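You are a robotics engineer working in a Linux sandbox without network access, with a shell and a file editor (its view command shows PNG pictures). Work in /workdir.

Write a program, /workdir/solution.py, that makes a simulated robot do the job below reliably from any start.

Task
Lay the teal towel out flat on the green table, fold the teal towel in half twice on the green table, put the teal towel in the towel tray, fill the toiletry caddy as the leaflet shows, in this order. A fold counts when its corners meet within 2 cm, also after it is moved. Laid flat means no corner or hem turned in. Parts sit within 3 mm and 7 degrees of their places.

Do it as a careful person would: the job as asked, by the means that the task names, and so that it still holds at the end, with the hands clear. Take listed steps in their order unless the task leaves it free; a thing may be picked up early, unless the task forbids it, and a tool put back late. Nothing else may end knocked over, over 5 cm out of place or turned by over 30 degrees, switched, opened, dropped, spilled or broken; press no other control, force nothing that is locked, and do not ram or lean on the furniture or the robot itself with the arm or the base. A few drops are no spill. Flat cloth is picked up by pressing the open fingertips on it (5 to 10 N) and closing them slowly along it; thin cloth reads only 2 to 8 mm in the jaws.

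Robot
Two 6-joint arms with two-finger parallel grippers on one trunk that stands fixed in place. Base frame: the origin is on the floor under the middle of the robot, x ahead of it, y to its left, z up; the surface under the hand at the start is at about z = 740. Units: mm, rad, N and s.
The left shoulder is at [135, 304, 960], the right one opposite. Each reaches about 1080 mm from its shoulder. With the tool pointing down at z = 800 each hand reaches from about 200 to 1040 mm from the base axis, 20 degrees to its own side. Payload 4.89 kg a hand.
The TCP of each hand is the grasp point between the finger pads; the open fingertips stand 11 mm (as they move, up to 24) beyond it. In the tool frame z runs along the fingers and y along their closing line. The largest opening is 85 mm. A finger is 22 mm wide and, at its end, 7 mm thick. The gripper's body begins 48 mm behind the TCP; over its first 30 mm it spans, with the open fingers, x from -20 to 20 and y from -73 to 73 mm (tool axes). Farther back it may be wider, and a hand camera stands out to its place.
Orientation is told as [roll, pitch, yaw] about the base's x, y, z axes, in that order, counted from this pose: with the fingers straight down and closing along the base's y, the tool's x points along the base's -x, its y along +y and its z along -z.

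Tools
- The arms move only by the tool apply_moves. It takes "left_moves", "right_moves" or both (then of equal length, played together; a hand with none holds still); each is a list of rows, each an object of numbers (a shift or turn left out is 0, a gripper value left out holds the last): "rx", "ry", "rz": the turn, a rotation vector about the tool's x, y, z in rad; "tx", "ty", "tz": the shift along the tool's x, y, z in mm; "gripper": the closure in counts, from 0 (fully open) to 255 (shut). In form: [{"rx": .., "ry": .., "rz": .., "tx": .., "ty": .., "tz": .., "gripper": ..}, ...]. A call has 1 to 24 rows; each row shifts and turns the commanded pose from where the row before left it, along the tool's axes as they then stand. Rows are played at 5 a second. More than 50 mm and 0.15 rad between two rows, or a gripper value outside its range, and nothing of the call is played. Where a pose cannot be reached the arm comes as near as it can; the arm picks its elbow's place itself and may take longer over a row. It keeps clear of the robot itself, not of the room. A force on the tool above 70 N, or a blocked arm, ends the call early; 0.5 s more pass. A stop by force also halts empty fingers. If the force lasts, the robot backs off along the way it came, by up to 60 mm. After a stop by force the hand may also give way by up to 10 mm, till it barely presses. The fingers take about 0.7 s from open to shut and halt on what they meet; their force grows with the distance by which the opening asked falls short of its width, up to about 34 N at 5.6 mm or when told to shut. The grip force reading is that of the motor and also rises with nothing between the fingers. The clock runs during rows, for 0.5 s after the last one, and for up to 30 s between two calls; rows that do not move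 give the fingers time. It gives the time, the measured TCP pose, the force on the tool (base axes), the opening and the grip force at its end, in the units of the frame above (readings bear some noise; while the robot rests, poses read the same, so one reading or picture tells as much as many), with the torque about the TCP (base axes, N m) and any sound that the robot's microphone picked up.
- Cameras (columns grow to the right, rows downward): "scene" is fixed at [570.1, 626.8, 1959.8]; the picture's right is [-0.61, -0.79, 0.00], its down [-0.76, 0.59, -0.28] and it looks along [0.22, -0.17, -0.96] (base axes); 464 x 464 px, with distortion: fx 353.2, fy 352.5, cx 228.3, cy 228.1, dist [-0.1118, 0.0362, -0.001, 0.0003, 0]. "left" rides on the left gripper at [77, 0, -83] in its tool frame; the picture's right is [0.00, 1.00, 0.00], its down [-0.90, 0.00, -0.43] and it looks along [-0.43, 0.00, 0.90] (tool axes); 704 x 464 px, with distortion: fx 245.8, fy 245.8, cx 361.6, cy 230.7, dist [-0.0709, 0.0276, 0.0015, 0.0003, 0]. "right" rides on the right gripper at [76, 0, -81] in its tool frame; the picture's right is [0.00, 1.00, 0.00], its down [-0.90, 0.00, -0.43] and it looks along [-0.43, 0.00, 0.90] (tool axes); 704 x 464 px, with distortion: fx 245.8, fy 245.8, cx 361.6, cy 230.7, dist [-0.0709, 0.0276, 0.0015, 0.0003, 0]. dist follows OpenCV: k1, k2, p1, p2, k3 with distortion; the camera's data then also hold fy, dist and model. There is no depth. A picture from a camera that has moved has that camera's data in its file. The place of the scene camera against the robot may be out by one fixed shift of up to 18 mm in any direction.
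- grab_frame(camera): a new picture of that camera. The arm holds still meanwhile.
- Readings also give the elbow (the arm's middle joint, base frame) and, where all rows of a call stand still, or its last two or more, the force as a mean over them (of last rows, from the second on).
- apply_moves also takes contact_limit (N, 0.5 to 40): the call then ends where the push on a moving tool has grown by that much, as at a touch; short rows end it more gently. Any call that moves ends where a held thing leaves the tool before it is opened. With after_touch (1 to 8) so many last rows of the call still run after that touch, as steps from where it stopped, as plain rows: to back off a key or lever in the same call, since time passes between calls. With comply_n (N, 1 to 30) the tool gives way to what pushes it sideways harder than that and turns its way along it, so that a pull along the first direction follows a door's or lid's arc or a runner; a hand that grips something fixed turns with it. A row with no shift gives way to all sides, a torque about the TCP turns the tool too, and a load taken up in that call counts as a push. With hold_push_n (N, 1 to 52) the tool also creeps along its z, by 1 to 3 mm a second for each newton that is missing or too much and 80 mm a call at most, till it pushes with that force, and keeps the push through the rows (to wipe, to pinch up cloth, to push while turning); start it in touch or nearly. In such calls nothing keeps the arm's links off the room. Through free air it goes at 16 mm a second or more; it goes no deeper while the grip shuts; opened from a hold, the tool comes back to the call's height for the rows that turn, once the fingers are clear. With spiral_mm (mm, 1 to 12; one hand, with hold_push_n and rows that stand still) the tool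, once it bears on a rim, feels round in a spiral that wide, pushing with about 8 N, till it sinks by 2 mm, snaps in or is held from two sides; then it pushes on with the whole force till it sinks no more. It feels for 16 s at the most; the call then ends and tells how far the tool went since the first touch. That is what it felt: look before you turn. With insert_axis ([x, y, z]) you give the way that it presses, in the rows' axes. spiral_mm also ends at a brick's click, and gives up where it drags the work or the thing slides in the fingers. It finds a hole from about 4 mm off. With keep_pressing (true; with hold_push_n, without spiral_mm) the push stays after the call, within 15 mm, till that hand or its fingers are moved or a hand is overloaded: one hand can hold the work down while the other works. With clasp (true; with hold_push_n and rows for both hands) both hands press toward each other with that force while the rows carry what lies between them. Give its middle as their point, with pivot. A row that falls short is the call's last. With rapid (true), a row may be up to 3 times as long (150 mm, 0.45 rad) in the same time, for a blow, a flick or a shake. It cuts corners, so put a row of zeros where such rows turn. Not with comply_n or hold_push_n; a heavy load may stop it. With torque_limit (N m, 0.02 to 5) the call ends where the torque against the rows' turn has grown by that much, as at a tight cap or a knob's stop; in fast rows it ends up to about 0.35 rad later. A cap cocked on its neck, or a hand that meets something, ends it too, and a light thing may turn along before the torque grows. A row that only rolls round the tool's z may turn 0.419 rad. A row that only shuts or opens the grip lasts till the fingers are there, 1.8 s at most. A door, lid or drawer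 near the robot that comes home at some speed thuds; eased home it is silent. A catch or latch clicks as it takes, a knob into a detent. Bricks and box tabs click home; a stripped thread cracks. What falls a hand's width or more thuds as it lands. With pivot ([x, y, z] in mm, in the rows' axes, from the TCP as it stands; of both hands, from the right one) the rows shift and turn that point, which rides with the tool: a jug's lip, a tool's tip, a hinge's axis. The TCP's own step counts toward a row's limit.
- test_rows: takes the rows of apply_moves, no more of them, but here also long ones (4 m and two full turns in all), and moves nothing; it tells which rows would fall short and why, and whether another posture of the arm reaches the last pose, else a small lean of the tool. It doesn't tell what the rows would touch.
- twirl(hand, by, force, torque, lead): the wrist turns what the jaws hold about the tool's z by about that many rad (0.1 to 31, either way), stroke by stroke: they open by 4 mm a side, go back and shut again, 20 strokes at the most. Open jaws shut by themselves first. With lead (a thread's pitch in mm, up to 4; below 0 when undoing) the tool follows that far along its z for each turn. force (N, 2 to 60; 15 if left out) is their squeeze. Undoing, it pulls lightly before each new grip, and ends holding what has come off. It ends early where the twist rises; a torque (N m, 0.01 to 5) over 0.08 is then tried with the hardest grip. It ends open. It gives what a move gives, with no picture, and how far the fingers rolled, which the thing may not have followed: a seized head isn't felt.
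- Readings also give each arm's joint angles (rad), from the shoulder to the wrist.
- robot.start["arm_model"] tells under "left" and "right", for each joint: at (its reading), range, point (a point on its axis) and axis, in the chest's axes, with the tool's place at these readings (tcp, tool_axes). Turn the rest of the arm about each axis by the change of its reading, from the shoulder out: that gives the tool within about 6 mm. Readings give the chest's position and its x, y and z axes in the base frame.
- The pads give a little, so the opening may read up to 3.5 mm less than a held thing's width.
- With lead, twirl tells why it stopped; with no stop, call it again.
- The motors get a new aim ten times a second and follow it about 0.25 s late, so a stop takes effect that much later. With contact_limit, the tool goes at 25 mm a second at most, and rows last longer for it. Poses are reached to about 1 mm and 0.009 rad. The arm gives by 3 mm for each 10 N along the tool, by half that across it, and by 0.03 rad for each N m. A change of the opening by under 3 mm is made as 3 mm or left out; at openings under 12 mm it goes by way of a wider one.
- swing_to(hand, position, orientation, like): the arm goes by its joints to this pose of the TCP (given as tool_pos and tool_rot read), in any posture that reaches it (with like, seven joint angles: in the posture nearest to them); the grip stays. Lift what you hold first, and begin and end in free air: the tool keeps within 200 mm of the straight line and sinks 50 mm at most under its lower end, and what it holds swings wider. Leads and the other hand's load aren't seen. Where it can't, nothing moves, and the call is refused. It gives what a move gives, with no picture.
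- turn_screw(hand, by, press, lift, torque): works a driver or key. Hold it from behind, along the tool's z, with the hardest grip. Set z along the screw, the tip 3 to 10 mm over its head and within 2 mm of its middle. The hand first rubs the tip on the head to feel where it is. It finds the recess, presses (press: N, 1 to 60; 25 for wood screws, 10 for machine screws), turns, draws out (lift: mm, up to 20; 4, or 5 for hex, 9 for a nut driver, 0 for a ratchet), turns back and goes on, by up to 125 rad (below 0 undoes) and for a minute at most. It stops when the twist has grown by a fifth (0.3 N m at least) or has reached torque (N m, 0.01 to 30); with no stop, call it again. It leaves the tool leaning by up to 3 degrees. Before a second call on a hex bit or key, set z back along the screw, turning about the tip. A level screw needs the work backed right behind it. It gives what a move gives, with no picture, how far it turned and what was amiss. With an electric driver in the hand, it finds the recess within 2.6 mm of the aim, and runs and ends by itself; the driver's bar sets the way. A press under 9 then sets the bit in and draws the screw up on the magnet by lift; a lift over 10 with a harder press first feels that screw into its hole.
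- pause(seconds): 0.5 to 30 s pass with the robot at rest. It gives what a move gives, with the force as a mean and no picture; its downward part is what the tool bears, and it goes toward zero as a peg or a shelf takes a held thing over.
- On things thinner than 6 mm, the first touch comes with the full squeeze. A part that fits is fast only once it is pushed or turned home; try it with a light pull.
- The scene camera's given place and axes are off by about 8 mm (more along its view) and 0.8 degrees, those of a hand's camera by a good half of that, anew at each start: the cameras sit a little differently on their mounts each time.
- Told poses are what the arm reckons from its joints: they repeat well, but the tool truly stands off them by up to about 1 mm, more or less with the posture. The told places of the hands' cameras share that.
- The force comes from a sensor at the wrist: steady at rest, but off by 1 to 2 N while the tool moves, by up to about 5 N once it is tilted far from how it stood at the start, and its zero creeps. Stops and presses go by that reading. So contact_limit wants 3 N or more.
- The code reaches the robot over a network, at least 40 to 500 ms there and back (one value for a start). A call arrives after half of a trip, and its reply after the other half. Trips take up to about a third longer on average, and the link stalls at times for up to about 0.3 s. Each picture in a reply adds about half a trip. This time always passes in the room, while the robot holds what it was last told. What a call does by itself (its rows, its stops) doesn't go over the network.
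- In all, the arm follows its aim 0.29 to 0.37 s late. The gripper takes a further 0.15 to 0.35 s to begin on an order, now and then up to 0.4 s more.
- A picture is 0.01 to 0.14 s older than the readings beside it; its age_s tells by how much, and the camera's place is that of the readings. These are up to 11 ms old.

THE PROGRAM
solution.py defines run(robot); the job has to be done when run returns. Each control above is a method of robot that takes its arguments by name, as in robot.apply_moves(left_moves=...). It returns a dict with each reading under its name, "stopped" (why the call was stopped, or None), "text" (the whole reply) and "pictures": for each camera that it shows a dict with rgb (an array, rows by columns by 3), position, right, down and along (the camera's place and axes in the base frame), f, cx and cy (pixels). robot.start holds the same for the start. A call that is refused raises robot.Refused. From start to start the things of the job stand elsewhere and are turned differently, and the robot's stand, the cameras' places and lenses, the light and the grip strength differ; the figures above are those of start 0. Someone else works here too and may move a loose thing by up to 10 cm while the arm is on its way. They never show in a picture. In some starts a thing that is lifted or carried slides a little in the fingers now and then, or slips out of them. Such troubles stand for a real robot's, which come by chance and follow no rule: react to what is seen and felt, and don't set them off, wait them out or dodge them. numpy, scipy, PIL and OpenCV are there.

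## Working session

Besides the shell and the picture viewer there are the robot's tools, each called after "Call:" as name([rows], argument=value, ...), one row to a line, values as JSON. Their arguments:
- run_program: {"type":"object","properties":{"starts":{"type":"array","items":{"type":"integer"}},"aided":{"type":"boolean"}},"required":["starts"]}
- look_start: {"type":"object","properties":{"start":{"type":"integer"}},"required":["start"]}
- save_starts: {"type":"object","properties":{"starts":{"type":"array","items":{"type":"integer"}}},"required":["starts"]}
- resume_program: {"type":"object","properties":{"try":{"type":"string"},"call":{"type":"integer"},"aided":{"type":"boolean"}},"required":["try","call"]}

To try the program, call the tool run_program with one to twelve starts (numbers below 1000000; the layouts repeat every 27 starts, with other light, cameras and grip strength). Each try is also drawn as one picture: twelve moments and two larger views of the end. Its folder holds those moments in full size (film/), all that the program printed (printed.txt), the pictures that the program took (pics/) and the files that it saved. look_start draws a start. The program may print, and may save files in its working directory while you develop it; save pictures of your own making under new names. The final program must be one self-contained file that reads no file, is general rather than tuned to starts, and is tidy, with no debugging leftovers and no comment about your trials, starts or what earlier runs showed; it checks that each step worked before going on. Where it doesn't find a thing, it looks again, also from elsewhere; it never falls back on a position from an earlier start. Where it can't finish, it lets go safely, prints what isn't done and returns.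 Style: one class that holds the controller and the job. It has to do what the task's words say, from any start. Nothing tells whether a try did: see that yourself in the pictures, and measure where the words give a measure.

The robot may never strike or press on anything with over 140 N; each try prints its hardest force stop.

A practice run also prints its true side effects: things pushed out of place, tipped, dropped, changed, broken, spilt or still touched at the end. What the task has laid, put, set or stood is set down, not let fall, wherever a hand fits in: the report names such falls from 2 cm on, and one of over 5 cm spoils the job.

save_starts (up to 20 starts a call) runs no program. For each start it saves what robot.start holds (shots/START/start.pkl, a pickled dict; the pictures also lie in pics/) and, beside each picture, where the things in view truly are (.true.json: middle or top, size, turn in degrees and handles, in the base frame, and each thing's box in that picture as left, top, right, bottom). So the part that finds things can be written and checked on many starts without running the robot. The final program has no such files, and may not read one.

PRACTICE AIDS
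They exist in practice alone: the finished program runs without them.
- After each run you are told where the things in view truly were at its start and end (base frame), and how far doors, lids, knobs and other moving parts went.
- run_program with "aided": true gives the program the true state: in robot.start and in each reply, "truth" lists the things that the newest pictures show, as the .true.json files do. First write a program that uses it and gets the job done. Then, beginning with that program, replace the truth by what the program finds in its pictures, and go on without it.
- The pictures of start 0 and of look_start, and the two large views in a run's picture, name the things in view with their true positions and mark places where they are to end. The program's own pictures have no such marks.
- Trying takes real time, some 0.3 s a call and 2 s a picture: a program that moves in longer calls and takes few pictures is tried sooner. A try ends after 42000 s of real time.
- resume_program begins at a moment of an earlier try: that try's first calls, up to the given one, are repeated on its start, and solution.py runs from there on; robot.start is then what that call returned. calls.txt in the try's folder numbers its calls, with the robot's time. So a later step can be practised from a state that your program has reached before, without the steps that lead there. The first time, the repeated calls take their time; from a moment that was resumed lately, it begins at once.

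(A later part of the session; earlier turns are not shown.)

```bash
cd /workdir; sed -n 1,400p src/40_caddy.py
```

```text
    # ------------------------------------------------------------ finding toiletries

    def resting_heights(self, part, cells, anywhere):
        """The heights that a part may rest at, each with how likely that is in each cell."""
        on_caddy = outside(turned(cells - self.caddy[:2], -self.caddy[3]), CADDY_SIZE) < 0
        heights = [(self.table_z, ~on_caddy), (self.table_z + BOARD_HEIGHT, ~on_caddy)]
        if anywhere:
            heights += [(self.caddy[2], on_caddy), (self.seated_pose(part)[2] - part.height, norm(cells - self.place_of(part)) < 4)]
            heights += [(self.caddy[2] + rise, .5) for rise in range(-10, 0 if part in TALL else 50, 10)]
        return heights

    def find_part(self, views, part, centre, half, anywhere=False, least=.15):
        """A loose part's top as x, y, z, yaw and whether it lies on its side; None if nothing has the least merit.

        It is sought on the table and the board, or anywhere that it may have fallen.
        """
        pitch = 2.0 if half > 60 else 1.0
        cells = grid(centre, half, pitch)
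        filled_to = np.where(np.abs(self.on_table(cells)[..., 1] - 260) < 260, 0, np.inf)
        for other in sorted(self.seated, key=PARTS.index):
            filled_to[norm(cells - self.place_of(other)) < other.top[-1] / 2 + 12] = self.seated_pose(other)[2] + 5
        shapes = [(part.height, part.top, False)] + [(BOTTLE_WIDTH / 2, (BOTTLE_BODY, BOTTLE_WIDTH), True)] * (part in BOTTLES)
        candidates = []
        for (foot, likelihood), (height, size, lying) in itertools.product(self.resting_heights(part, cells, anywhere), shapes):
            score, yaws = match(self.part_area(views, part, raised(cells, foot + height), lying), size, pitch)
            score *= likelihood * (foot + height > filled_to)
            for _ in range(2):
                cell = np.unravel_index(score.argmax(), score.shape)
                candidates.append((score[cell], np.r_[cells[cell], foot + height, yaws[cell]], size, lying))
                score[norm(cells - cells[cell]) < 25] = 0
        best = least, None
        for score, guess, size, lying in sorted(candidates, key=lambda candidate: -candidate[0]):
            if score > best[0]:
                fitted, agreement = fit_outline(views, flat_model(*outline(size)), guess, (4, 4, .15, .1), (pitch + .7, 1.5, 1),
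                                                far_side=not lying)
                merit = score * agreement / (1 + ((fitted[2] - guess[2]) / (8 if anywhere else 4)) ** 2)
                if merit > best[0] and (anywhere or agreement > .4):
                    best = merit, (np.r_[fitted[:2], guess[2], fitted[3]], lying)
        return best[1]

    @staticmethod
    def part_area(views, part, points, lying):
        """How much a level grid of points looks like the top of a part; views in which glare whitens them count less."""
        pitch = points[0, 1, 0] - points[0, 0, 0]
        if part in BOTTLES and not lying:
            shoulder = cv2.GaussianBlur(share(views, [part.colour], points - 20 * UP), (0, 0), 10 / pitch)
            return share(views, ['white'], points) * np.minimum(5 * shoulder, 1)
        area = share(views, [part.colour], points) / (1 - .9 * share(views, {'white'} - {part.colour}, points))
        if lying or part.colour == 'terracotta':
            area = cv2.morphologyEx(area, cv2.MORPH_CLOSE, cv2.getStructuringElement(cv2.MORPH_ELLIPSE, (int(36 / pitch) | 1,) * 2))
        return area

    def place_of(self, part):
        return self.caddy[:2] + turned(part.place, self.caddy[3])

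    def seated_pose(self, part):
        return np.r_[self.place_of(part), self.caddy[2] - POCKET_DEPTH + part.seat + part.height, self.caddy[3]]

    def survey(self, attempt=0):
        """Look over the board from three sides and note where the loose parts are; later attempts look wider and aslant."""
        self.rise()
        views = [self.look_at(self.world(self.board + np.multiply(offset, 1 + attempt / 2)), 320, turn, .4 * (attempt % 2))
                 for offset, turn in (((0, -100), -1.2), ((0, -60), .3), ((-40, 0), 1.9), ((110, -20), 1.0))[:3 + (attempt > 0)]]
        self.track_caddy(views)
        found = {part: self.find_part(views, part, self.world(self.board)[:2], 330) for part in PARTS if part not in self.seated}
        self.last_seen = {part: found[part] for part in found if found[part]}
        return views

    def rise(self, height=150):
        climb = self.table_z + height - self.pose('left')[0][2]
        if climb > 0:
            self.shift(['left'], climb * UP, rest=0)

    def circle(self, xy, count, height=150, lean=0.0):
        """Pictures with the open hand over one point, at evenly spread turns of the wrist; a lean gets round glare."""
        self.rise(height)
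        position = raised(xy, self.table_z + height)
        first = math.copysign(PI - PI / count, posture('left', *self.pose('left'))[2])
        views = []
        for yaw in posture('left', position, TOOL_DOWN)[1] + np.linspace(first, -first, count):
            self.go(position - raised(200 * lean * unit(yaw), 0), attitude(yaw, lean * unit(yaw)), opening=85, rest=2)
            views.append(self.look())
        self.forget_moved(views)
        return views

    def forget_moved(self, views):
        """Forget the tall parts whose places are in view without them."""
        for part, (at, _) in list(self.last_seen.items()):
            body = raised(grid(at[:2], 21, 3), at[2] - 20)
            if part in TALL and share(views, PALETTE, body).mean() > .8 and share(views, [part.colour], body).mean() < .03:
                del self.last_seen[part]

    def inspect(self, part):
        """Find a part and look at it from all round; gives its pose, whether it lies, and the views."""
        found, lost = self.last_seen.pop(part, None), False
        for attempt, least in enumerate((.15, .15, .15, .15, .07, .07, .07)):
            if not found and attempt % 3 == 1:
                found, lost = self.find_part(self.circle(self.caddy[:2], 4, 190), part, self.caddy[:2], 200, True, least), True
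            if not found:
                found, lost = self.find_part(self.survey(attempt % 5), part, self.world(self.board)[:2], 330 + 40 * attempt, True, least), True
            if found:
                expected = found[0][:2]
                views = self.circle(expected, 4 if part in BOTTLES else 3, lean=.25 * (attempt % 2))
                found = self.find_part(views, part, expected, 50, lost, least)
                if found and norm(found[0][:2] - expected) < 15:
                    self.last_seen[part] = found
                    return (*found, views)
        raise RuntimeError(f'the {part.name} was not found')

    def is_perched(self, part, pose):
        """Whether a part rests on something higher than the board."""
        return pose[2] - part.height > self.table_z + BOARD_HEIGHT + 5

    def with_lean(self, part, pose, views):
        """A standing part's pose together with its lean; it may rest half on something."""
        upright = np.r_[pose, 0, 0]
        best = upright, max(fit_outline(views, top_model(part), upright, (4, 4, .15, .1, .001, .001), (1.5, 1), far_side=True)[1], .65)
        for lean in [(0, 0), *.4 * unit(np.arange(6) * PI / 3)] * (part not in BOTTLES):
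            fitted, agreement = fit_outline(views, top_model(part), np.r_[pose, lean], (4, 4, 5, .15, .4, .4), (3, 3, 2, 1.5, 1), far_side=True)
            propped = abs(fitted[2] - pose[2]) > 2.5 or len(part.top) == 2 and self.is_perched(part, pose)
            if propped and agreement > best[1] + .02 and .15 < norm(fitted[4:]) < .8:
                best = fitted, agreement
        return best[0]

    @staticmethod
    def label_facing(part, pose, views):
        """The bearing of the pale label on a standing bottle."""
        around = np.radians(np.arange(360))
        heights = pose[2] - part.height + np.r_[24:42:2, 12:18:2, 48:54:2]
        surface = raised(np.tile(pose[:2] + BOTTLE_WIDTH / 2 * unit(around), (len(heights), 1, 1)), heights[:, None])
        pale, weights = [], []
        for view in views:
            tint = sample(view, view['tint'], surface)[..., :2]
            pale.append(norm(tint[:9].mean(0) - tint[9:].mean(0)))
            weights.append(np.maximum(np.cos(around - bearing(view['position'] - pose[:3])) - .45, 1e-3) ** 2 * np.isfinite(pale[-1]))
        pale = (np.nan_to_num(pale) * weights).sum(0) / (np.sum(weights, 0) + 1e-9)
        beyond = np.abs(wrap(around[:, None] - around)) - LABEL_HALF_ANGLE
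        return around[(-np.sign(beyond) * (np.exp(-(beyond / .15) ** 2) + .1) @ pale).argmax()]

    # ------------------------------------------------------------ handling toiletries

    def gaps(self, part, points):
        """For each thing on the board other than a part: its top, and how far points lie beside it."""
        things = [(self.caddy, CADDY_SIZE)] + [(self.seated_pose(other), other.foot or other.top) for other in self.seated]
        things += [(at + (0, 0, 15, 0), (90, 30)) if lying else (at, other.foot or other.top)
                   for other, (at, lying) in self.last_seen.items() if other is not part]
        return [(at[2], outside(turned(points - at[:2], -at[3]), size)) for at, size in things]

    def gap_to_others(self, part, points, height):
        """The least gap between points and the things other than a part that reach over a height."""
        return min([gap.min() for top, gap in self.gaps(part, points) if top > height] + [200])

    def free_place(self, part):
        """A clear place on the near part of the table, to stand a part on."""
        places = [(u, v) for u in range(-140, 0, 20) for v in (100, 150)]
        return self.world(max(places, key=lambda place: min(
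            self.room(np.array(place)), self.gap_to_others(part, self.world([place])[:, :2], 0), 100) - place[1] / 10))[:2]

    def choose_yaws(self, part, pose, facing):
        """The room for the fingers, the tool's yaw for taking a part, and its yaw against the caddy for setting it down."""
        fingers = np.array([(x, y * (part.top[0] / 2 + 15)) for x in (-11, 0, 11) for y in (-1, 1)])
        plans = []
        for pick in (pose[3] + np.array([PI / 2, -PI / 2]) if len(part.top) == 2 else np.arange(0, 2 * PI, PI / 12)):
            room = min(self.gap_to_others(part, pose[:2] + turned(fingers, pick), pose[2] - part.hold - 3), 12)
            if facing is None:
                puts = [PI / 2, -PI / 2] + [PI / 2 - .3, PI / 2 + .3] * (len(part.top) == 1)
            else:
                puts = [pick - facing - PI / 2]
            for put in puts:
                if self.can_turn_to(pose[:2], pick) and self.can_turn_to(self.place_of(part), self.caddy[3] + put):
                    plans.append((room - abs(wrap(put - PI / 2)) - .2 * abs(wrap(self.caddy[3] + put - pick)), room, pick, put))
        return max(plans)[1:]

    def settle(self, point, axes, drop):
        """Bring the point that lies a drop below the TCP to a place, as nearly as the arm can."""
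        for _ in range(3):
            self.go(point - drop * axes[:, 2], axes, step=20, rest=2)
            position, now = self.pose('left')
            if norm((point - position - drop * now[:, 2])[:2]) < .35:
                break

    def take(self, part, pose, yaw):
        """Grip a standing part by its top; False if it has moved meanwhile or is not held."""
        axes, width = attitude(yaw, pose[4:]), part.top[0]
        self.go(raised(pose[:2], self.pose('left')[0][2]), axes, opening=width + 14, rest=0)
        self.settle(pose[:3] - 14 * axes[:, 2], axes, fingertip(width))
        views = [self.look()]
        self.forget_moved(views)
        again, agreement = fit_outline(views, top_model(part), pose, (4, 4, .1, .1, .001, .001), (2, 1.2), far_side=True)
        if agreement < .35 or norm(again[:2] - pose[:2]) > 2.5:
            return False
        if not self.shift(['left'], (14 + part.hold) * axes[:, 2], step=5, contact_limit=6):
            return False
        self.set_fingers(['left'], width - 5)
        return self.holds(width)

    def holds(self, width):
        return width - 4 < self.opening('left') < width + 3 and self.reading['left_gripper_force'] > 5

    def release(self, width):
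        self.set_fingers(['left'], min(width + 9, 85))
        self.shift(['left'], -22 * self.pose('left')[1][:, 2], step=8, rest=0)

    def bring(self, part, drop, xy, yaw):
        """Carry a held part to a point, round the tall things and low over the others; False if it is lost on the way."""
        start, goal = (coordinates('left', *pose)[:4] for pose in (self.pose('left'), (raised(xy, 900), attitude(yaw))))
        along = np.linspace(0, 1, 40)[:, None]
        ways = start[:2] + along * (goal - start)[:2] + np.sin(PI * along) * grid(0, 210, 30).reshape(-1, 1, 2)
        yaws = start[3] + along * (goal - start)[3]
        body = np.vstack([raised(outline((part.foot or part.top)[::-1], 16)[0], 0),
                          [(x, side * (part.top[0] / 2 + out), part.height - part.hold + up)
                           for x in (-11, 11) for side in (-1, 1) for out, up in ((9, 0), (30, 25))]])
        points = ways[:, :, None] + body[:, :1] * unit(yaws) + body[:, 1:2] * unit(yaws + PI / 2)
        floor = self.table_z + (OVER_LOW_PARTS if TALL <= {part, *self.seated, *self.last_seen} else OVER_ALL_PARTS)
        feet = np.max([np.where(gap < 9, top + 10 - body[:, 2], 0).max(2) for top, gap in self.gaps(part, points)], 0)
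        feet = ndimage.maximum_filter1d(np.maximum(feet, floor), 7)
        astray = np.maximum(outside(self.on_table(ways) - (-240, 240), (480, 360)), 5 * (distance('left', ways) - 890)).clip(0)
        steps = norm(np.gradient(ways, axis=1))
        best = (steps * (feet - floor + 12 + astray)).sum(1).argmin()
        progress = np.maximum(steps[best] / 16, abs(goal[3] - start[3]) / len(along) / .13).cumsum() // 1
        needed = (np.diff(progress[:-1], prepend=-1, append=-1) != 0) | (np.gradient(feet[best]) != 0)
        stations = []
        for position, turn in zip(raised(ways[best], feet[best] + drop)[needed], yaws[needed, 0]):
            swing = posture('left', position, TOOL_DOWN)[1]
            stations.append({'left': (position, attitude(np.clip(turn, swing - MAX_WRIST, swing + MAX_WRIST)))})
        return self.move(stations[0], step=15) and self.move(*stations, step=25, rest=2) and self.holds(part.top[0])

    def seat(self, part, axes, drop, offset):
        """Lower a held part into its place; True if it went all the way.

        Feeling round shakes the caddy, so it is kept for a part that a straight push does not bring in.
        """
        floor = self.caddy[2] - POCKET_DEPTH + part.seat

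        def short():
            return self.pose('left')[0][2] - drop - floor > 3

        self.settle(raised(self.place_of(part), floor + 16) - offset * axes[:, 0], axes, drop)
        self.shift(['left'], -18 * UP, step=2, contact_limit=4)
        for search in ({}, {'spiral_mm': 3}):
            if short() and self.holds(part.top[0]):
                self.play({'left': [{}] * 5}, hold_push_n=8, **search)
        return not short()

    def nudge(self, part, pose):
        """Slide a low part to where the fingers have more room beside it, without pushing it off the board."""
        rim = pose[:2] + turned(outline(part.top)[0], pose[3])
        on_board = pose[2] > self.table_z + part.height + BOARD_HEIGHT / 2

        def merit(offset):
            gaps = [self.gap_to_others(part, rim + way * offset, 0) for way in (.3, .6, 1)]
            overhang = on_board * max(self.room(self.on_table(rim + offset)).max(), 0)
            return 3 * min(*gaps, 0) + min(gaps[-1], 25) + self.choose_yaws(part, pose + np.r_[offset, 0, 0], None)[0] - 3 * overhang

        offset = max((length * unit(way) for length in (25, 40) for way in np.arange(0, 2 * PI, PI / 12)), key=merit)
        self.slide(self.on_table(pose), self.on_table(pose[:2] + offset) - self.on_table(pose), 8)
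        self.last_seen[part] = pose + np.r_[offset, 0, 0], False

    def put_in(self, part, attempt):
        """One try at moving a part to its place in the caddy; what does not go in is stood on the table."""
        self.track_caddy(self.circle(self.place_of(part), 2))
        pose, lying, views = self.inspect(part)
        if lying:
            return self.stand_up(part, pose, views)
        if part is SOAP and (np.abs(pose - self.seated_pose(part))[:3] < (2.5, 2.5, 8)).all():
            return self.seated.add(part)
        room, pick, put = self.choose_yaws(part, pose, self.label_facing(part, pose, views) if part in BOTTLES else None)
        if part not in TALL and not self.is_perched(part, pose) and (room < 1.5 and attempt % 3 < 2 or attempt == 4):
            return self.nudge(part, pose)
        pose, width, put = self.with_lean(part, pose, views), part.top[0], self.caddy[3] + put
        del self.last_seen[part]
        if not self.take(part, pose, pick):
            return self.release(width + 7)
        offset, _, drop = (pose[:3] - self.pose('left')[0]) @ attitude(pick, pose[4:]) + (0, 0, part.height)
        if (self.bring(part, drop, self.place_of(part), put) and (attempt > 2 or self.caddy_is_below(part))
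                and self.seat(part, attitude(put), drop, offset)):
            self.seated.add(part)
            return self.release(width)
        place = self.free_place(part)
        if self.holds(width) and self.bring(part, drop, place, pick):
            self.set_down(place, attitude(pick), drop * UP)
            self.last_seen[part] = np.r_[place, self.table_z + part.height, pose[3]], False
        else:
            self.last_seen = {}
        self.release(width + 7)

    def caddy_is_below(self, load):
        return self.fit_caddy([self.look(load=load)], self.caddy, (1, 1, 1, .01), (2, 1.2))[1] > .33

    def set_down(self, xy, axes, over_foot):
        """Stand the held part on the table below it; over_foot leads from its foot to the TCP."""
        self.go(raised(xy, self.table_z + 14) + over_foot, axes, step=25)
        self.shift(['left'], -20 * UP, step=2, contact_limit=3.5)

    def stand_up(self, part, pose, views):
        """Take a lying bottle across its body and stand it on the table, the hand level and beyond the table's edge."""
        del self.last_seen[part]
        ends = [grid(pose[:2] + side * (BOTTLE_BODY / 2 + 8) * unit(pose[3]), 5, 1) for side in (1, -1)]
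        cap = pose[3] + PI * np.argmax([share(views, ['white'], raised(end, pose[2] + 5)).mean() for end in ends])
        cap += next(aside for aside in (0, .1, -.1, .2, -.2, .3, -.3) if self.can_turn_to(pose[:2], cap + aside + PI))
        axes = attitude(cap + PI, -.15 * unit(cap))
        middle = pose[:3] + raised(8 * unit(cap), 0)
        self.go(middle - 110 * axes[:, 2], axes, opening=56, rest=0)
        self.go(middle - 50 * axes[:, 2], axes)
        if self.go(middle - 14 * axes[:, 2], axes, step=5, contact_limit=6):
            self.set_fingers(['left'], BOTTLE_WIDTH - 5)
            self.rise(170)
        if not self.holds(BOTTLE_WIDTH):
            return self.release(47)
        place, toward = self.free_place(part), self.heading - PI / 2
        self.go(raised(place, self.table_z + 170), attitude(toward + PI), step=30, rest=0)
        axes = attitude(toward + PI, (PI / 2 - .15) * unit(toward))
        over_foot = (BOTTLE_BODY / 2 + 8) * UP - 14 * axes[:, 2]
        self.go(raised(place, self.table_z + 110) + over_foot, axes, step=25, rest=0)
        self.set_down(place, axes, over_foot)
        self.release(47)
        self.move({'left': (raised(place - 60 * unit(toward), self.table_z + 130), axes)},
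                  {'left': (raised(place, self.table_z + 170), attitude(toward + PI))}, step=25, rest=0)
        self.last_seen[part] = np.r_[place, self.table_z + part.height, 0], False

    # ------------------------------------------------------------ the caddy's part of the job

    def find_seated(self, part, views):
        """The x, y, z, yaw of a part's top if it is to be seen in its place, else None."""
        expected = self.seated_pose(part)
        fitted, agreement = fit_outline(views, flat_model(*outline(part.top)), expected, (4, 4, 1, .1), (2, 1.2), far_side=True)
        if agreement < .3 or norm(fitted[:2] - expected[:2]) > 4 or abs(fitted[2] - expected[2]) > 5:
            return None
        return np.r_[fitted[:2], expected[2], fitted[3]]

    def face_label(self, part):
        """Look at a seated bottle's label and turn the bottle till it faces the caddy's front."""
        for _ in range(4):
            views = self.circle(self.place_of(part), 4)
            self.track_caddy(views)
            pose = self.find_seated(part, views)
            askew = 0 if pose is None else wrap(self.caddy[3] - PI / 2 - self.label_facing(part, pose, views))
            if abs(askew) < .06:
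                return
            askew = np.clip(askew, -.8, .8)
            yaw = self.caddy[3] + PI / 2
            yaw += PI * (not all(self.can_turn_to(pose[:2], yaw + turn) for turn in np.linspace(-askew, askew, 5) / 2))
            if self.take(part, np.r_[pose, 0, 0], yaw - askew / 2):
                self.go(self.pose('left')[0] + 2 * UP, attitude(yaw + askew / 2), rest=2)
                self.shift(['left'], -2 * UP)
            self.release(part.top[0])

    def misplaced(self):
        """The parts that are not to be seen in their places; the pot is judged by its lid, the dish by its soap."""
        views = self.circle(self.caddy[:2], 4, 190)
        self.track_caddy(views)
        return {part for part in self.uppermost() if self.find_seated(part, views) is None}

    def do_caddy(self):
        """Put the parts in, in the leaflet's order, till all are seen in their places."""
        self.park('right')
        self.survey()
        for _ in range(3):
            for part in (part for part in PARTS if part not in self.seated):
                for attempt in range(8):
                    if part not in self.seated:
                        self.put_in(part, attempt)
                if part not in self.seated:
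                    raise RuntimeError(f'the {part.name} did not go into its place')
                if part in BOTTLES:
                    self.face_label(part)
            self.seated -= self.misplaced()
            if len(self.seated) == len(PARTS):
                return
        raise RuntimeError('not all toiletries are in their places')

    # ------------------------------------------------------------ the whole job

    def get_bearings(self):
        self.board = self.find_board(self.find_table())
        self.calibrate('right')
        self.park('right')
        self.calibrate('left')
        self.find_edge()
        self.survey()

    def clear_away(self):
        """Set down what the hands still hold and take them back."""
        if self.heading is not None and any(map(self.has_cloth, HANDS)):
            self.put_down()
        elif self.reading['left_gripper_force'] > 5 and self.opening('left') < 62:
            self.shift(['left'], (self.table_z - self.pose('left')[0][2]) * UP, step=5, contact_limit=4)
            self.release(self.opening('left'))
        for hand in HANDS:
            self.park(hand)

    def work(self):
        steps = [('finding the table and the caddy', self.get_bearings),
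                 ('laying out, folding and putting away the towel', self.do_towel),
                 ('filling the caddy', self.do_caddy)]
        try:
            while steps:
                steps[0][1]()
                steps.pop(0)
```

```bash
cd /workdir; sed -n '401,$p' src/40_caddy.py; cat src/90_run.py; cat /tmp/ed.py
```

```text
        except Exception as failure:
            print(f'Stopped: {failure}. Not done:', '; '.join(name for name, _ in steps))
        self.clear_away()


def run(robot):
    Housekeeper(robot).work()
import re
def sub(f,a,b,n=1):
    p='/workdir/src/'+f; s=open(p).read(); assert s.count(a)>=1,(f,a); open(p,'w').write(s.replace(a,b) if n==0 else s.replace(a,b,n))
def between(f,a,z,b):
    p='/workdir/src/'+f; s=open(p).read(); i=s.index(a); j=s.index(z,i) if z else len(s); open(p,'w').write(s[:i]+b+s[j:])
```

```bash
cd /workdir; sed -n 1,310p src/30_towel.py
```

```text
    # ------------------------------------------------------------ seeing the towel

    def overview(self, centre, span=420, spread=70):
        """Two pictures from above a point of the table, their long side across the table."""
        views = []
        for side in (-1, 1):
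            target = self.world(centre + np.array([side * spread, 0]))
            turn = wrap(self.heading - azimuth('left', target) - .2)
            if posture('left', *self.pose('left'))[2] < turn - PI / 2 and turn > .4:
                turn -= PI
            views.append(self.look_at(target, span, turn))
        return views

    def find_edge(self):
        """Set the table's near edge exactly, from the left hand's camera."""
        for centre in ((0, 130), (0, 60), (0, 220)):
            views = self.overview(np.array(centre), 330)
            top = largest(ndimage.binary_opening(share(views, ('table', 'teal'), self.world(MAP)) > .5, iterations=2))
            edge = MAP[top.argmax(0), np.arange(MAP.shape[1])]
            edge = edge[(np.abs(edge[:, 0]) < 200) & (np.abs(edge[:, 1]) < 80)]
            if len(edge) > 150:
                du, dv, u, v = cv2.fitLine(edge.astype(np.float32), cv2.DIST_HUBER, 0, .01, .01).ravel()
                self.origin, self.heading = self.world((0, v - u * dv / du - .7))[:2], self.heading - math.atan(dv / du)
                return
        raise RuntimeError("the table's edge was not found")

    def see_towel(self, centre, span, layers):
        """The towel's shape; also notes what else takes up room on the table. A towel that is missing may hang on a hand."""
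        self.withdraw()
        for attempt, offset in enumerate(((0, 0), (0, -60), (260, 0), (-160, 0)) * 2):
            if attempt == 4:
                self.shift(['right'], 330 * UP, step=25)
                self.put_down(tangled='right')
                self.withdraw()
                centre, span, layers = WHOLE_LANE
            views = self.overview(np.add(centre, offset), span)
            bare, teal = (share(views, colours, self.world(MAP, layers * LAYER - 2)) for colours in (('table', 'grey'), ('teal',)))
            other = share(views, set(PALETTE) - {'table', 'grey', 'teal'}, self.world(MAP))
            taken = ndimage.binary_opening(((self.clearance < 0) & (bare < .4)) | (other > .6), iterations=2) & (MAP[..., 1] > 8)
            self.clearance = MAP_PITCH * (ndimage.distance_transform_edt(~taken) - ndimage.distance_transform_edt(taken))
            shape = trace(teal > .55)
            if shape:
                return shape
        raise RuntimeError('the towel was not found')

    def corner_near(self, views, point, within, layers=1):
        """The towel's corner that lies next to a point."""
        shape = trace(share(views, ['teal'], self.world(MAP, layers * LAYER - 2)) > .55)
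        corners = [corner for corner in (shape.corners if shape else []) if norm(corner.point - point) < within]
        if not corners:
            raise RuntimeError('a corner of the towel is not where it should be')
        return min(corners, key=lambda corner: corner.flaw + norm(corner.point - point) / 6), shape

    @staticmethod
    def rectangle(shape):
        """The shape's corners nearest to those of the box around it: near and far toward -u, near and far toward u."""
        box = cv2.boxPoints(cv2.minAreaRect(shape.line.astype(np.float32)))
        box = [box[(box @ way).argmax()] for way in ((-1, -1), (-1, 1), (1, -1), (1, 1))]
        return [min(shape.corners + [Corner(point, None, 99)], key=lambda corner: norm(corner.point - point) + 40 * (corner.flaw == 99))
                for point in box]

    def is_flat(self, shape):
        a, b, c, d = corners = self.rectangle(shape)
        sides = np.array([norm(one.point - other.point) for one, other in ((a, c), (b, d), (a, b), (c, d))])
        return (max(corner.flaw for corner in corners) < 13 and shape.area > .965 * TOWEL_WIDTH * TOWEL_LENGTH
                and np.abs(sides - np.repeat([TOWEL_WIDTH, TOWEL_LENGTH], 2)).max() < 14
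                and shape.line[:, 1].min() > 2 and self.room(shape.line).min() > -6)

    @staticmethod
    def is_folded(shape, folds, slack):
        """Whether the outline is a full rectangle of the size after so many folds; a layer that is out of place enlarges it."""
        sides = np.sort(cv2.minAreaRect(shape.line.astype(np.float32))[1])
        excess = sides - FOLDED_SIZES[folds]
        return excess.max() < slack and excess.min() > -8 - slack and shape.area > (.9 - slack / 150) * sides.prod()

    def look_from(self, lens, target, first):
        """A picture from a low place, given as u, v and height, with the fingers above the camera."""
        sight = np.subtract(target, lens)
        toward = self.heading - np.clip(bearing(sight), .8, 2.3)
        axes = attitude(toward, (1.35 + .65 * math.atan2(sight[2], norm(sight[:2]))) * unit(toward))
        position = self.world(lens[:2], lens[2]) - axes @ (77, 0, -83)
        position += next((rise for rise in range(0, 110, 5) if self.fits((position + rise * UP, axes))), 110) * UP
        self.move(*[{'left': (position + 110 * UP, axes)}] * first, {'left': (position, axes)}, step=30, opening=85, rest=2)
        return self.look()

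    def loose_corners(self, shape):
        """The visible corners of the twice folded towel, from the lowest up: where hems end in most views from the side."""
        corner = self.rectangle(shape)[2].point
        lenses = [np.r_[corner - max(80, (corner[1] + 35) / math.sin(way)) * unit(way), 9] for way in np.linspace(.52, 2.62, 7)]
        lenses += [np.r_[corner - 100 * unit(way), 40] for way in (2.9, 2.1, 1.3)]
        views = [self.look_from(lens, np.r_[corner, 9], index in (0, 7)) for index, lens in enumerate(lenses)]
        self.rise(190)
        cells = np.mgrid[-34:26, -14:40, 1:34].reshape(3, -1).T + np.r_[corner, 0]
        votes, shown = map(np.array, zip(*(hem_ends(view, self.world(cells[:, :2], cells[:, 2])) for view in views)))
        found = []
        while len(found) < 4 and votes.mean(0).max() > .64:
            best = votes.mean(0).argmax()
            votes[(norm((shown - shown[:, best, None]) / (3, 2.2)) < 1) | (norm(cells - cells[best]) < 4.6)] = 0
            found.append(cells[best])
        return np.array(sorted(found, key=lambda cell: cell[2]))

    def corner_gap(self, shape):
        """The widest gap between the loose corners, as they lie and as they will lie once the towel has been carried.

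        A corner that lies too far under the others is not to be seen.
        """
        corners = self.loose_corners(shape)
        if len(corners) < 4:
            return math.inf
        now, later = (norm(points - points[:, None]).max() for points in (corners[:, :2], corners[:, :2] + LAYER_CREEP))
        return max(now - 1, later)

    # ------------------------------------------------------------ room on the table

    def room(self, points):
        """The distance from points of the table to the nearest thing on it other than the towel."""
        cells = np.round((points - MAP[0, 0]) / MAP_PITCH).astype(int).clip(0, np.subtract(MAP.shape[1::-1], 1))
        return self.clearance[cells[..., 1], cells[..., 0]]

    def fits(self, pose, margin=8):
        """Whether a hand at this pose keeps clear of the things on the table; the leaflet at the back is tall."""
        hull = pose[0] + HAND_HULL @ pose[1].T
        points = self.on_table(hull)
        exposed = (hull[:, 2] < self.table_z + TRAY_HEIGHT + margin) | (points[:, 1] > 490)
        return (self.room(points[exposed]).min(initial=999) > margin
                and all(self.gap_to_others(None, point[None, :2], point[2] - margin) > margin for point in hull))

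    def choose_spot(self, size, nearest, farthest, merit, turns=np.linspace(-.12, .12, 9)):
        """Where to draw a cloth of some size onto the table, by free room and by merit(at).

        The spot is its near corner toward -u and its turn; at(x, y) gives a point of the cloth for all spots.
        """
        u, v, turn = (axis.ravel() for axis in np.meshgrid(np.arange(-260, -60, 3.0), np.arange(nearest, farthest, 6.0), turns))
        corners = np.c_[u, v + size[0] * np.maximum(-turn, 0)]

        def at(x, y):
            return corners + x * unit(turn) + y * unit(turn + PI / 2)

        rim = [at(x, y) for x in (0, size[0]) for y in np.arange(size[1], -farthest, -12)]
        rim += [at(x, size[1]) for x in np.arange(0, size[0], 20)]
        room = self.room(np.array(rim)).min(0)
        best = (np.minimum(room, 24) + 6 * np.minimum(room - 7, 0) + merit(at) - 50 * np.abs(turn)).argmax()
        return np.r_[corners[best], turn[best]]

    def strain(self, hand, points, easy):
        """How far points of the table lie beyond a distance from an arm's base."""
        return np.maximum(distance(hand, self.world(points)) - easy, 0)

    def flat_spot(self):
        return self.choose_spot((TOWEL_WIDTH, TOWEL_LENGTH + 8), 28, 50, lambda at: (
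            at(0, 0)[:, 1] / 30 - (self.strain('right', at(INSET, 0), 990) / 20) ** 2 - (np.maximum(at(INSET, 0)[:, 1] - 46, 0) / 8) ** 2
            - (self.strain('left', at(TOWEL_WIDTH - INSET, 385), 1020) / 20) ** 2))

    def ease_of_side_grip(self, grips):
        """How well the right hand can pinch at these points of the table, by room for it and by its reach."""
        tall = np.array([self.on_table(pose) for pose, _ in self.last_seen.values() if pose[2] > self.table_z + 45] + [(0, 1e4)])
        gap = outside(tall - grips[:, None] + (32, 0), (110, 70)).min(1) - 15
        return 2 * np.minimum(gap, 14) + 2 * np.minimum(self.room(grips), 44) - self.strain('right', grips, 975) ** 2 / 40

    def fold_spot(self):
        """Where to make the first fold, so that the right hand can take its side edge for the second."""
        return self.choose_spot((TOWEL_WIDTH + 6, 240), 14, 15, lambda at: (
            self.ease_of_side_grip(at(16, 172) - at(0, 0) * (0, 1) - (0, OVERHANG)) - at(0, 0)[:, 1] / 6))

    def lane_edge(self, depth):
        """The least u at which cloth can be laid on the table, from its near edge to some depth."""
        return self.choose_spot((210, depth), 30, 31, lambda at: -at(0, 0)[:, 0] / 5, [0])[0]

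    # ------------------------------------------------------------ handling cloth

    def tip(self, hand):
        """A hand's fingertips as u, v and height over the table."""
        position, axes = self.pose(hand)
        tip = position + TIP * axes[:, 2]
        return np.r_[self.on_table(tip), tip[2] - self.table_z]

    def has_cloth(self, hand):
        return 1.2 < self.opening(hand) < 20

    def square(self, right, left, height, back=0.0, lean=.2):
        """Both hands at two points, closing across the table or turned back from that."""
        tip = self.world(left, height)
        for more in np.arange(0, .6, .02):
            pose = aim('left', tip, self.heading + PI + back + more, azimuth('left', tip))
            if -MAX_WRIST < posture('left', *pose)[2] < 1:
                break
        return {'right': outward('right', self.world(right, height), lean, back * .94), 'left': pose}

    def withdraw(self):
        """Take the empty right hand out of the way, at first straight back from the other arm."""
        position, axes = self.pose('right')
        if self.tip('right')[0] > -550 and not self.has_cloth('right'):
            back = raised(position[:2] - 70 * unit(azimuth('right', position)), max(position[2], self.table_z + 185))
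            self.move({'right': (back, axes)}, {'right': outward('right', self.world((-620, 330), 300), .5)}, rest=0)

    def carry(self, *stations, **options):
        arrived = self.move(*stations, **options)
        if not all(map(self.has_cloth, stations[0])) or 'left the tool' in (self.reading['stopped'] or ''):
            raise RuntimeError('the towel slipped from the fingers')
        if not arrived:
            raise RuntimeError('an arm was held up')

    def span(self):
        return norm(self.tip('left') - self.tip('right'))

    def tauten(self, hand, station):
        """Draw one hand toward its pose in a station till the cloth between the hands is taut; gives their distance."""
        self.move({hand: station[hand]}, step=5, contact_limit=3.5)
        return self.span()

    def pinch(self, poses, opening=35, corner=None, heap=22, creep=0.0, forces=(7,)):
        """Pinch up cloth at poses, given by hand, whose fingertips are on the table, if a corner is still there.

        The forces are tried in turn; a light one takes only the top layer.
        """
        def lifted(height):
            return {hand: (position + (height + 11 * norm(axes[:2, 2])) * UP, axes) for hand, (position, axes) in poses.items()}

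        if not self.move(lifted(130), opening=opening, rest=2):
            raise RuntimeError('an arm was held up')
        if corner is not None:
            self.corner_near([self.look()], corner, 9)
        closing = [{'gripper': round(count)} for count in (*np.linspace((85 - opening) * 3, 210, 5), 255)]
        for force in forces:
            self.move(lifted(heap + 8), step=30, opening=opening)
            for hand in poses:
                self.move({hand: lifted(-6)[hand]}, step=min(force + 1, 5), contact_limit=min(force + 1, 4), rest=0)
                if self.tip(hand)[2] > heap:
                    raise RuntimeError('the fingers met something other than the towel')
            if creep:
                self.shift(poses, raised(creep * unit(self.heading), 0), hold_push_n=force)
            self.play({hand: closing + [{}] * 3 for hand in poses}, hold_push_n=force)
            if all(map(self.has_cloth, poses)):
                return
        raise RuntimeError('the fingers did not catch the towel')

    def let_go(self, hands, opening=45, lift=90):
        """Open the fingers a little, lift them off the cloth and open them fully, so that no fold stays caught in their joints."""
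        self.set_fingers(hands, opening)
        self.shift(hands, lift * UP, step=25, rest=0)
        self.set_fingers(hands, 85)

    def put_down(self, tangled=None):
        """Lay whatever cloth the hands hold, or one of them is tangled in, along the free lane, and let go."""
        hands = [hand for hand in HANDS if self.has_cloth(hand) or hand == tangled]
        if all(self.tip(hand)[2] < 62 for hand in hands):
            hands = []
        for hand in HANDS:
            if hand not in hands:
                self.let_go([hand], lift=max(150 - self.tip(hand)[2], 0))
        if hands == ['right']:
            self.park('left')
        self.withdraw()
        if hands:
            width = min(self.span(), 200) * (len(hands) - 1)
            u = self.flat_spot()[0] + (TOWEL_WIDTH - width) / 2
            u -= self.strain('right', (u, 140), 1030) * ('right' in hands)
            start, height = self.tip(hands[0])[1], self.tip(hands[0])[2]
            path = [self.square((u, v), (u + width, v), z)
                    for v, z in ((start, max(height, 200)), (110, 550), (120, 490), (320, 280), (400, 30))]
            self.move(*({hand: station[hand] for hand in hands} for station in path), step=25)
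            self.let_go(hands)

    def end_grips(self, right, left, offset=0, height=0, lean=0.0):
        """The hands' poses for holding the two corners of the near end."""
        end = np.r_[right, bearing(left - right)]
        return self.square(*placed(end, [(INSET, 10), (norm(left - right) - INSET, 10)]) + (0, offset), height, -end[2], lean)

    def take_end(self, right, left):
        """Pinch up the two corners of the near end; gives the distance between the hands."""
        self.pinch(self.end_grips(right, left), corner=left)
        lean = norm(self.pose('right')[1][:2, 2])
        self.carry(self.end_grips(right, left, 25, 80, .2), self.end_grips(right, left, 10, 280, .2), step=35, rest=0)
        return norm(left - right) - 2 * INSET + 8 * lean

    def drape(self, spot, width):
        """Hang the towel beyond the near edge and start drawing it over that edge toward a spot.

        Without a width between the hands, it is found by drawing them apart. Gives held(y, height):
        the hands' poses that keep the towel straight, y counted from the spot.
        """
        def held(y, height):
            grips = placed(spot, [(TOWEL_WIDTH - INSET - width, y + lead), (TOWEL_WIDTH - INSET, y)])
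            return self.square(*grips, height, -spot[2])

        lead, edge = 0, -placed(spot, (TOWEL_WIDTH / 2, 0))[1]
        known, width = width, width or self.span()
        self.carry(held(edge - 85, 425), step=30, rest=2)
        if not known:
            width = 285
            width = self.tauten('right', held(edge - 85, 425)) - 6
        self.carry(*(held(edge + y, height) for y, height in ((-85, 300), (-45, 245), (15, 165), (215, 105))), step=30, rest=2)
        across = np.arange(TOWEL_WIDTH - 90, TOWEL_WIDTH + 60)
        points = placed(spot, np.stack(np.meshgrid(across, edge + np.arange(25, 45, 4)), -1))
        covered = share([self.look()], ['teal'], self.world(points, 10)).mean(0) > .5
        if covered.any():
            lead = np.clip(width * (across[covered].max() - TOWEL_WIDTH) / 200, -45, 45)
        return held

    # ------------------------------------------------------------ laying the towel flat

    def free_end(self, shape):
        """The right and the left corner of a short edge that faces the robot within reach, if there is one.

        The right one is set in a little where the board leaves the hand no room.
        """
        ends = []
        for (right, left), inset in itertools.product(itertools.permutations(shape.corners, 2), (0, 6, 12)):
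            edge = left.point - right.point
```

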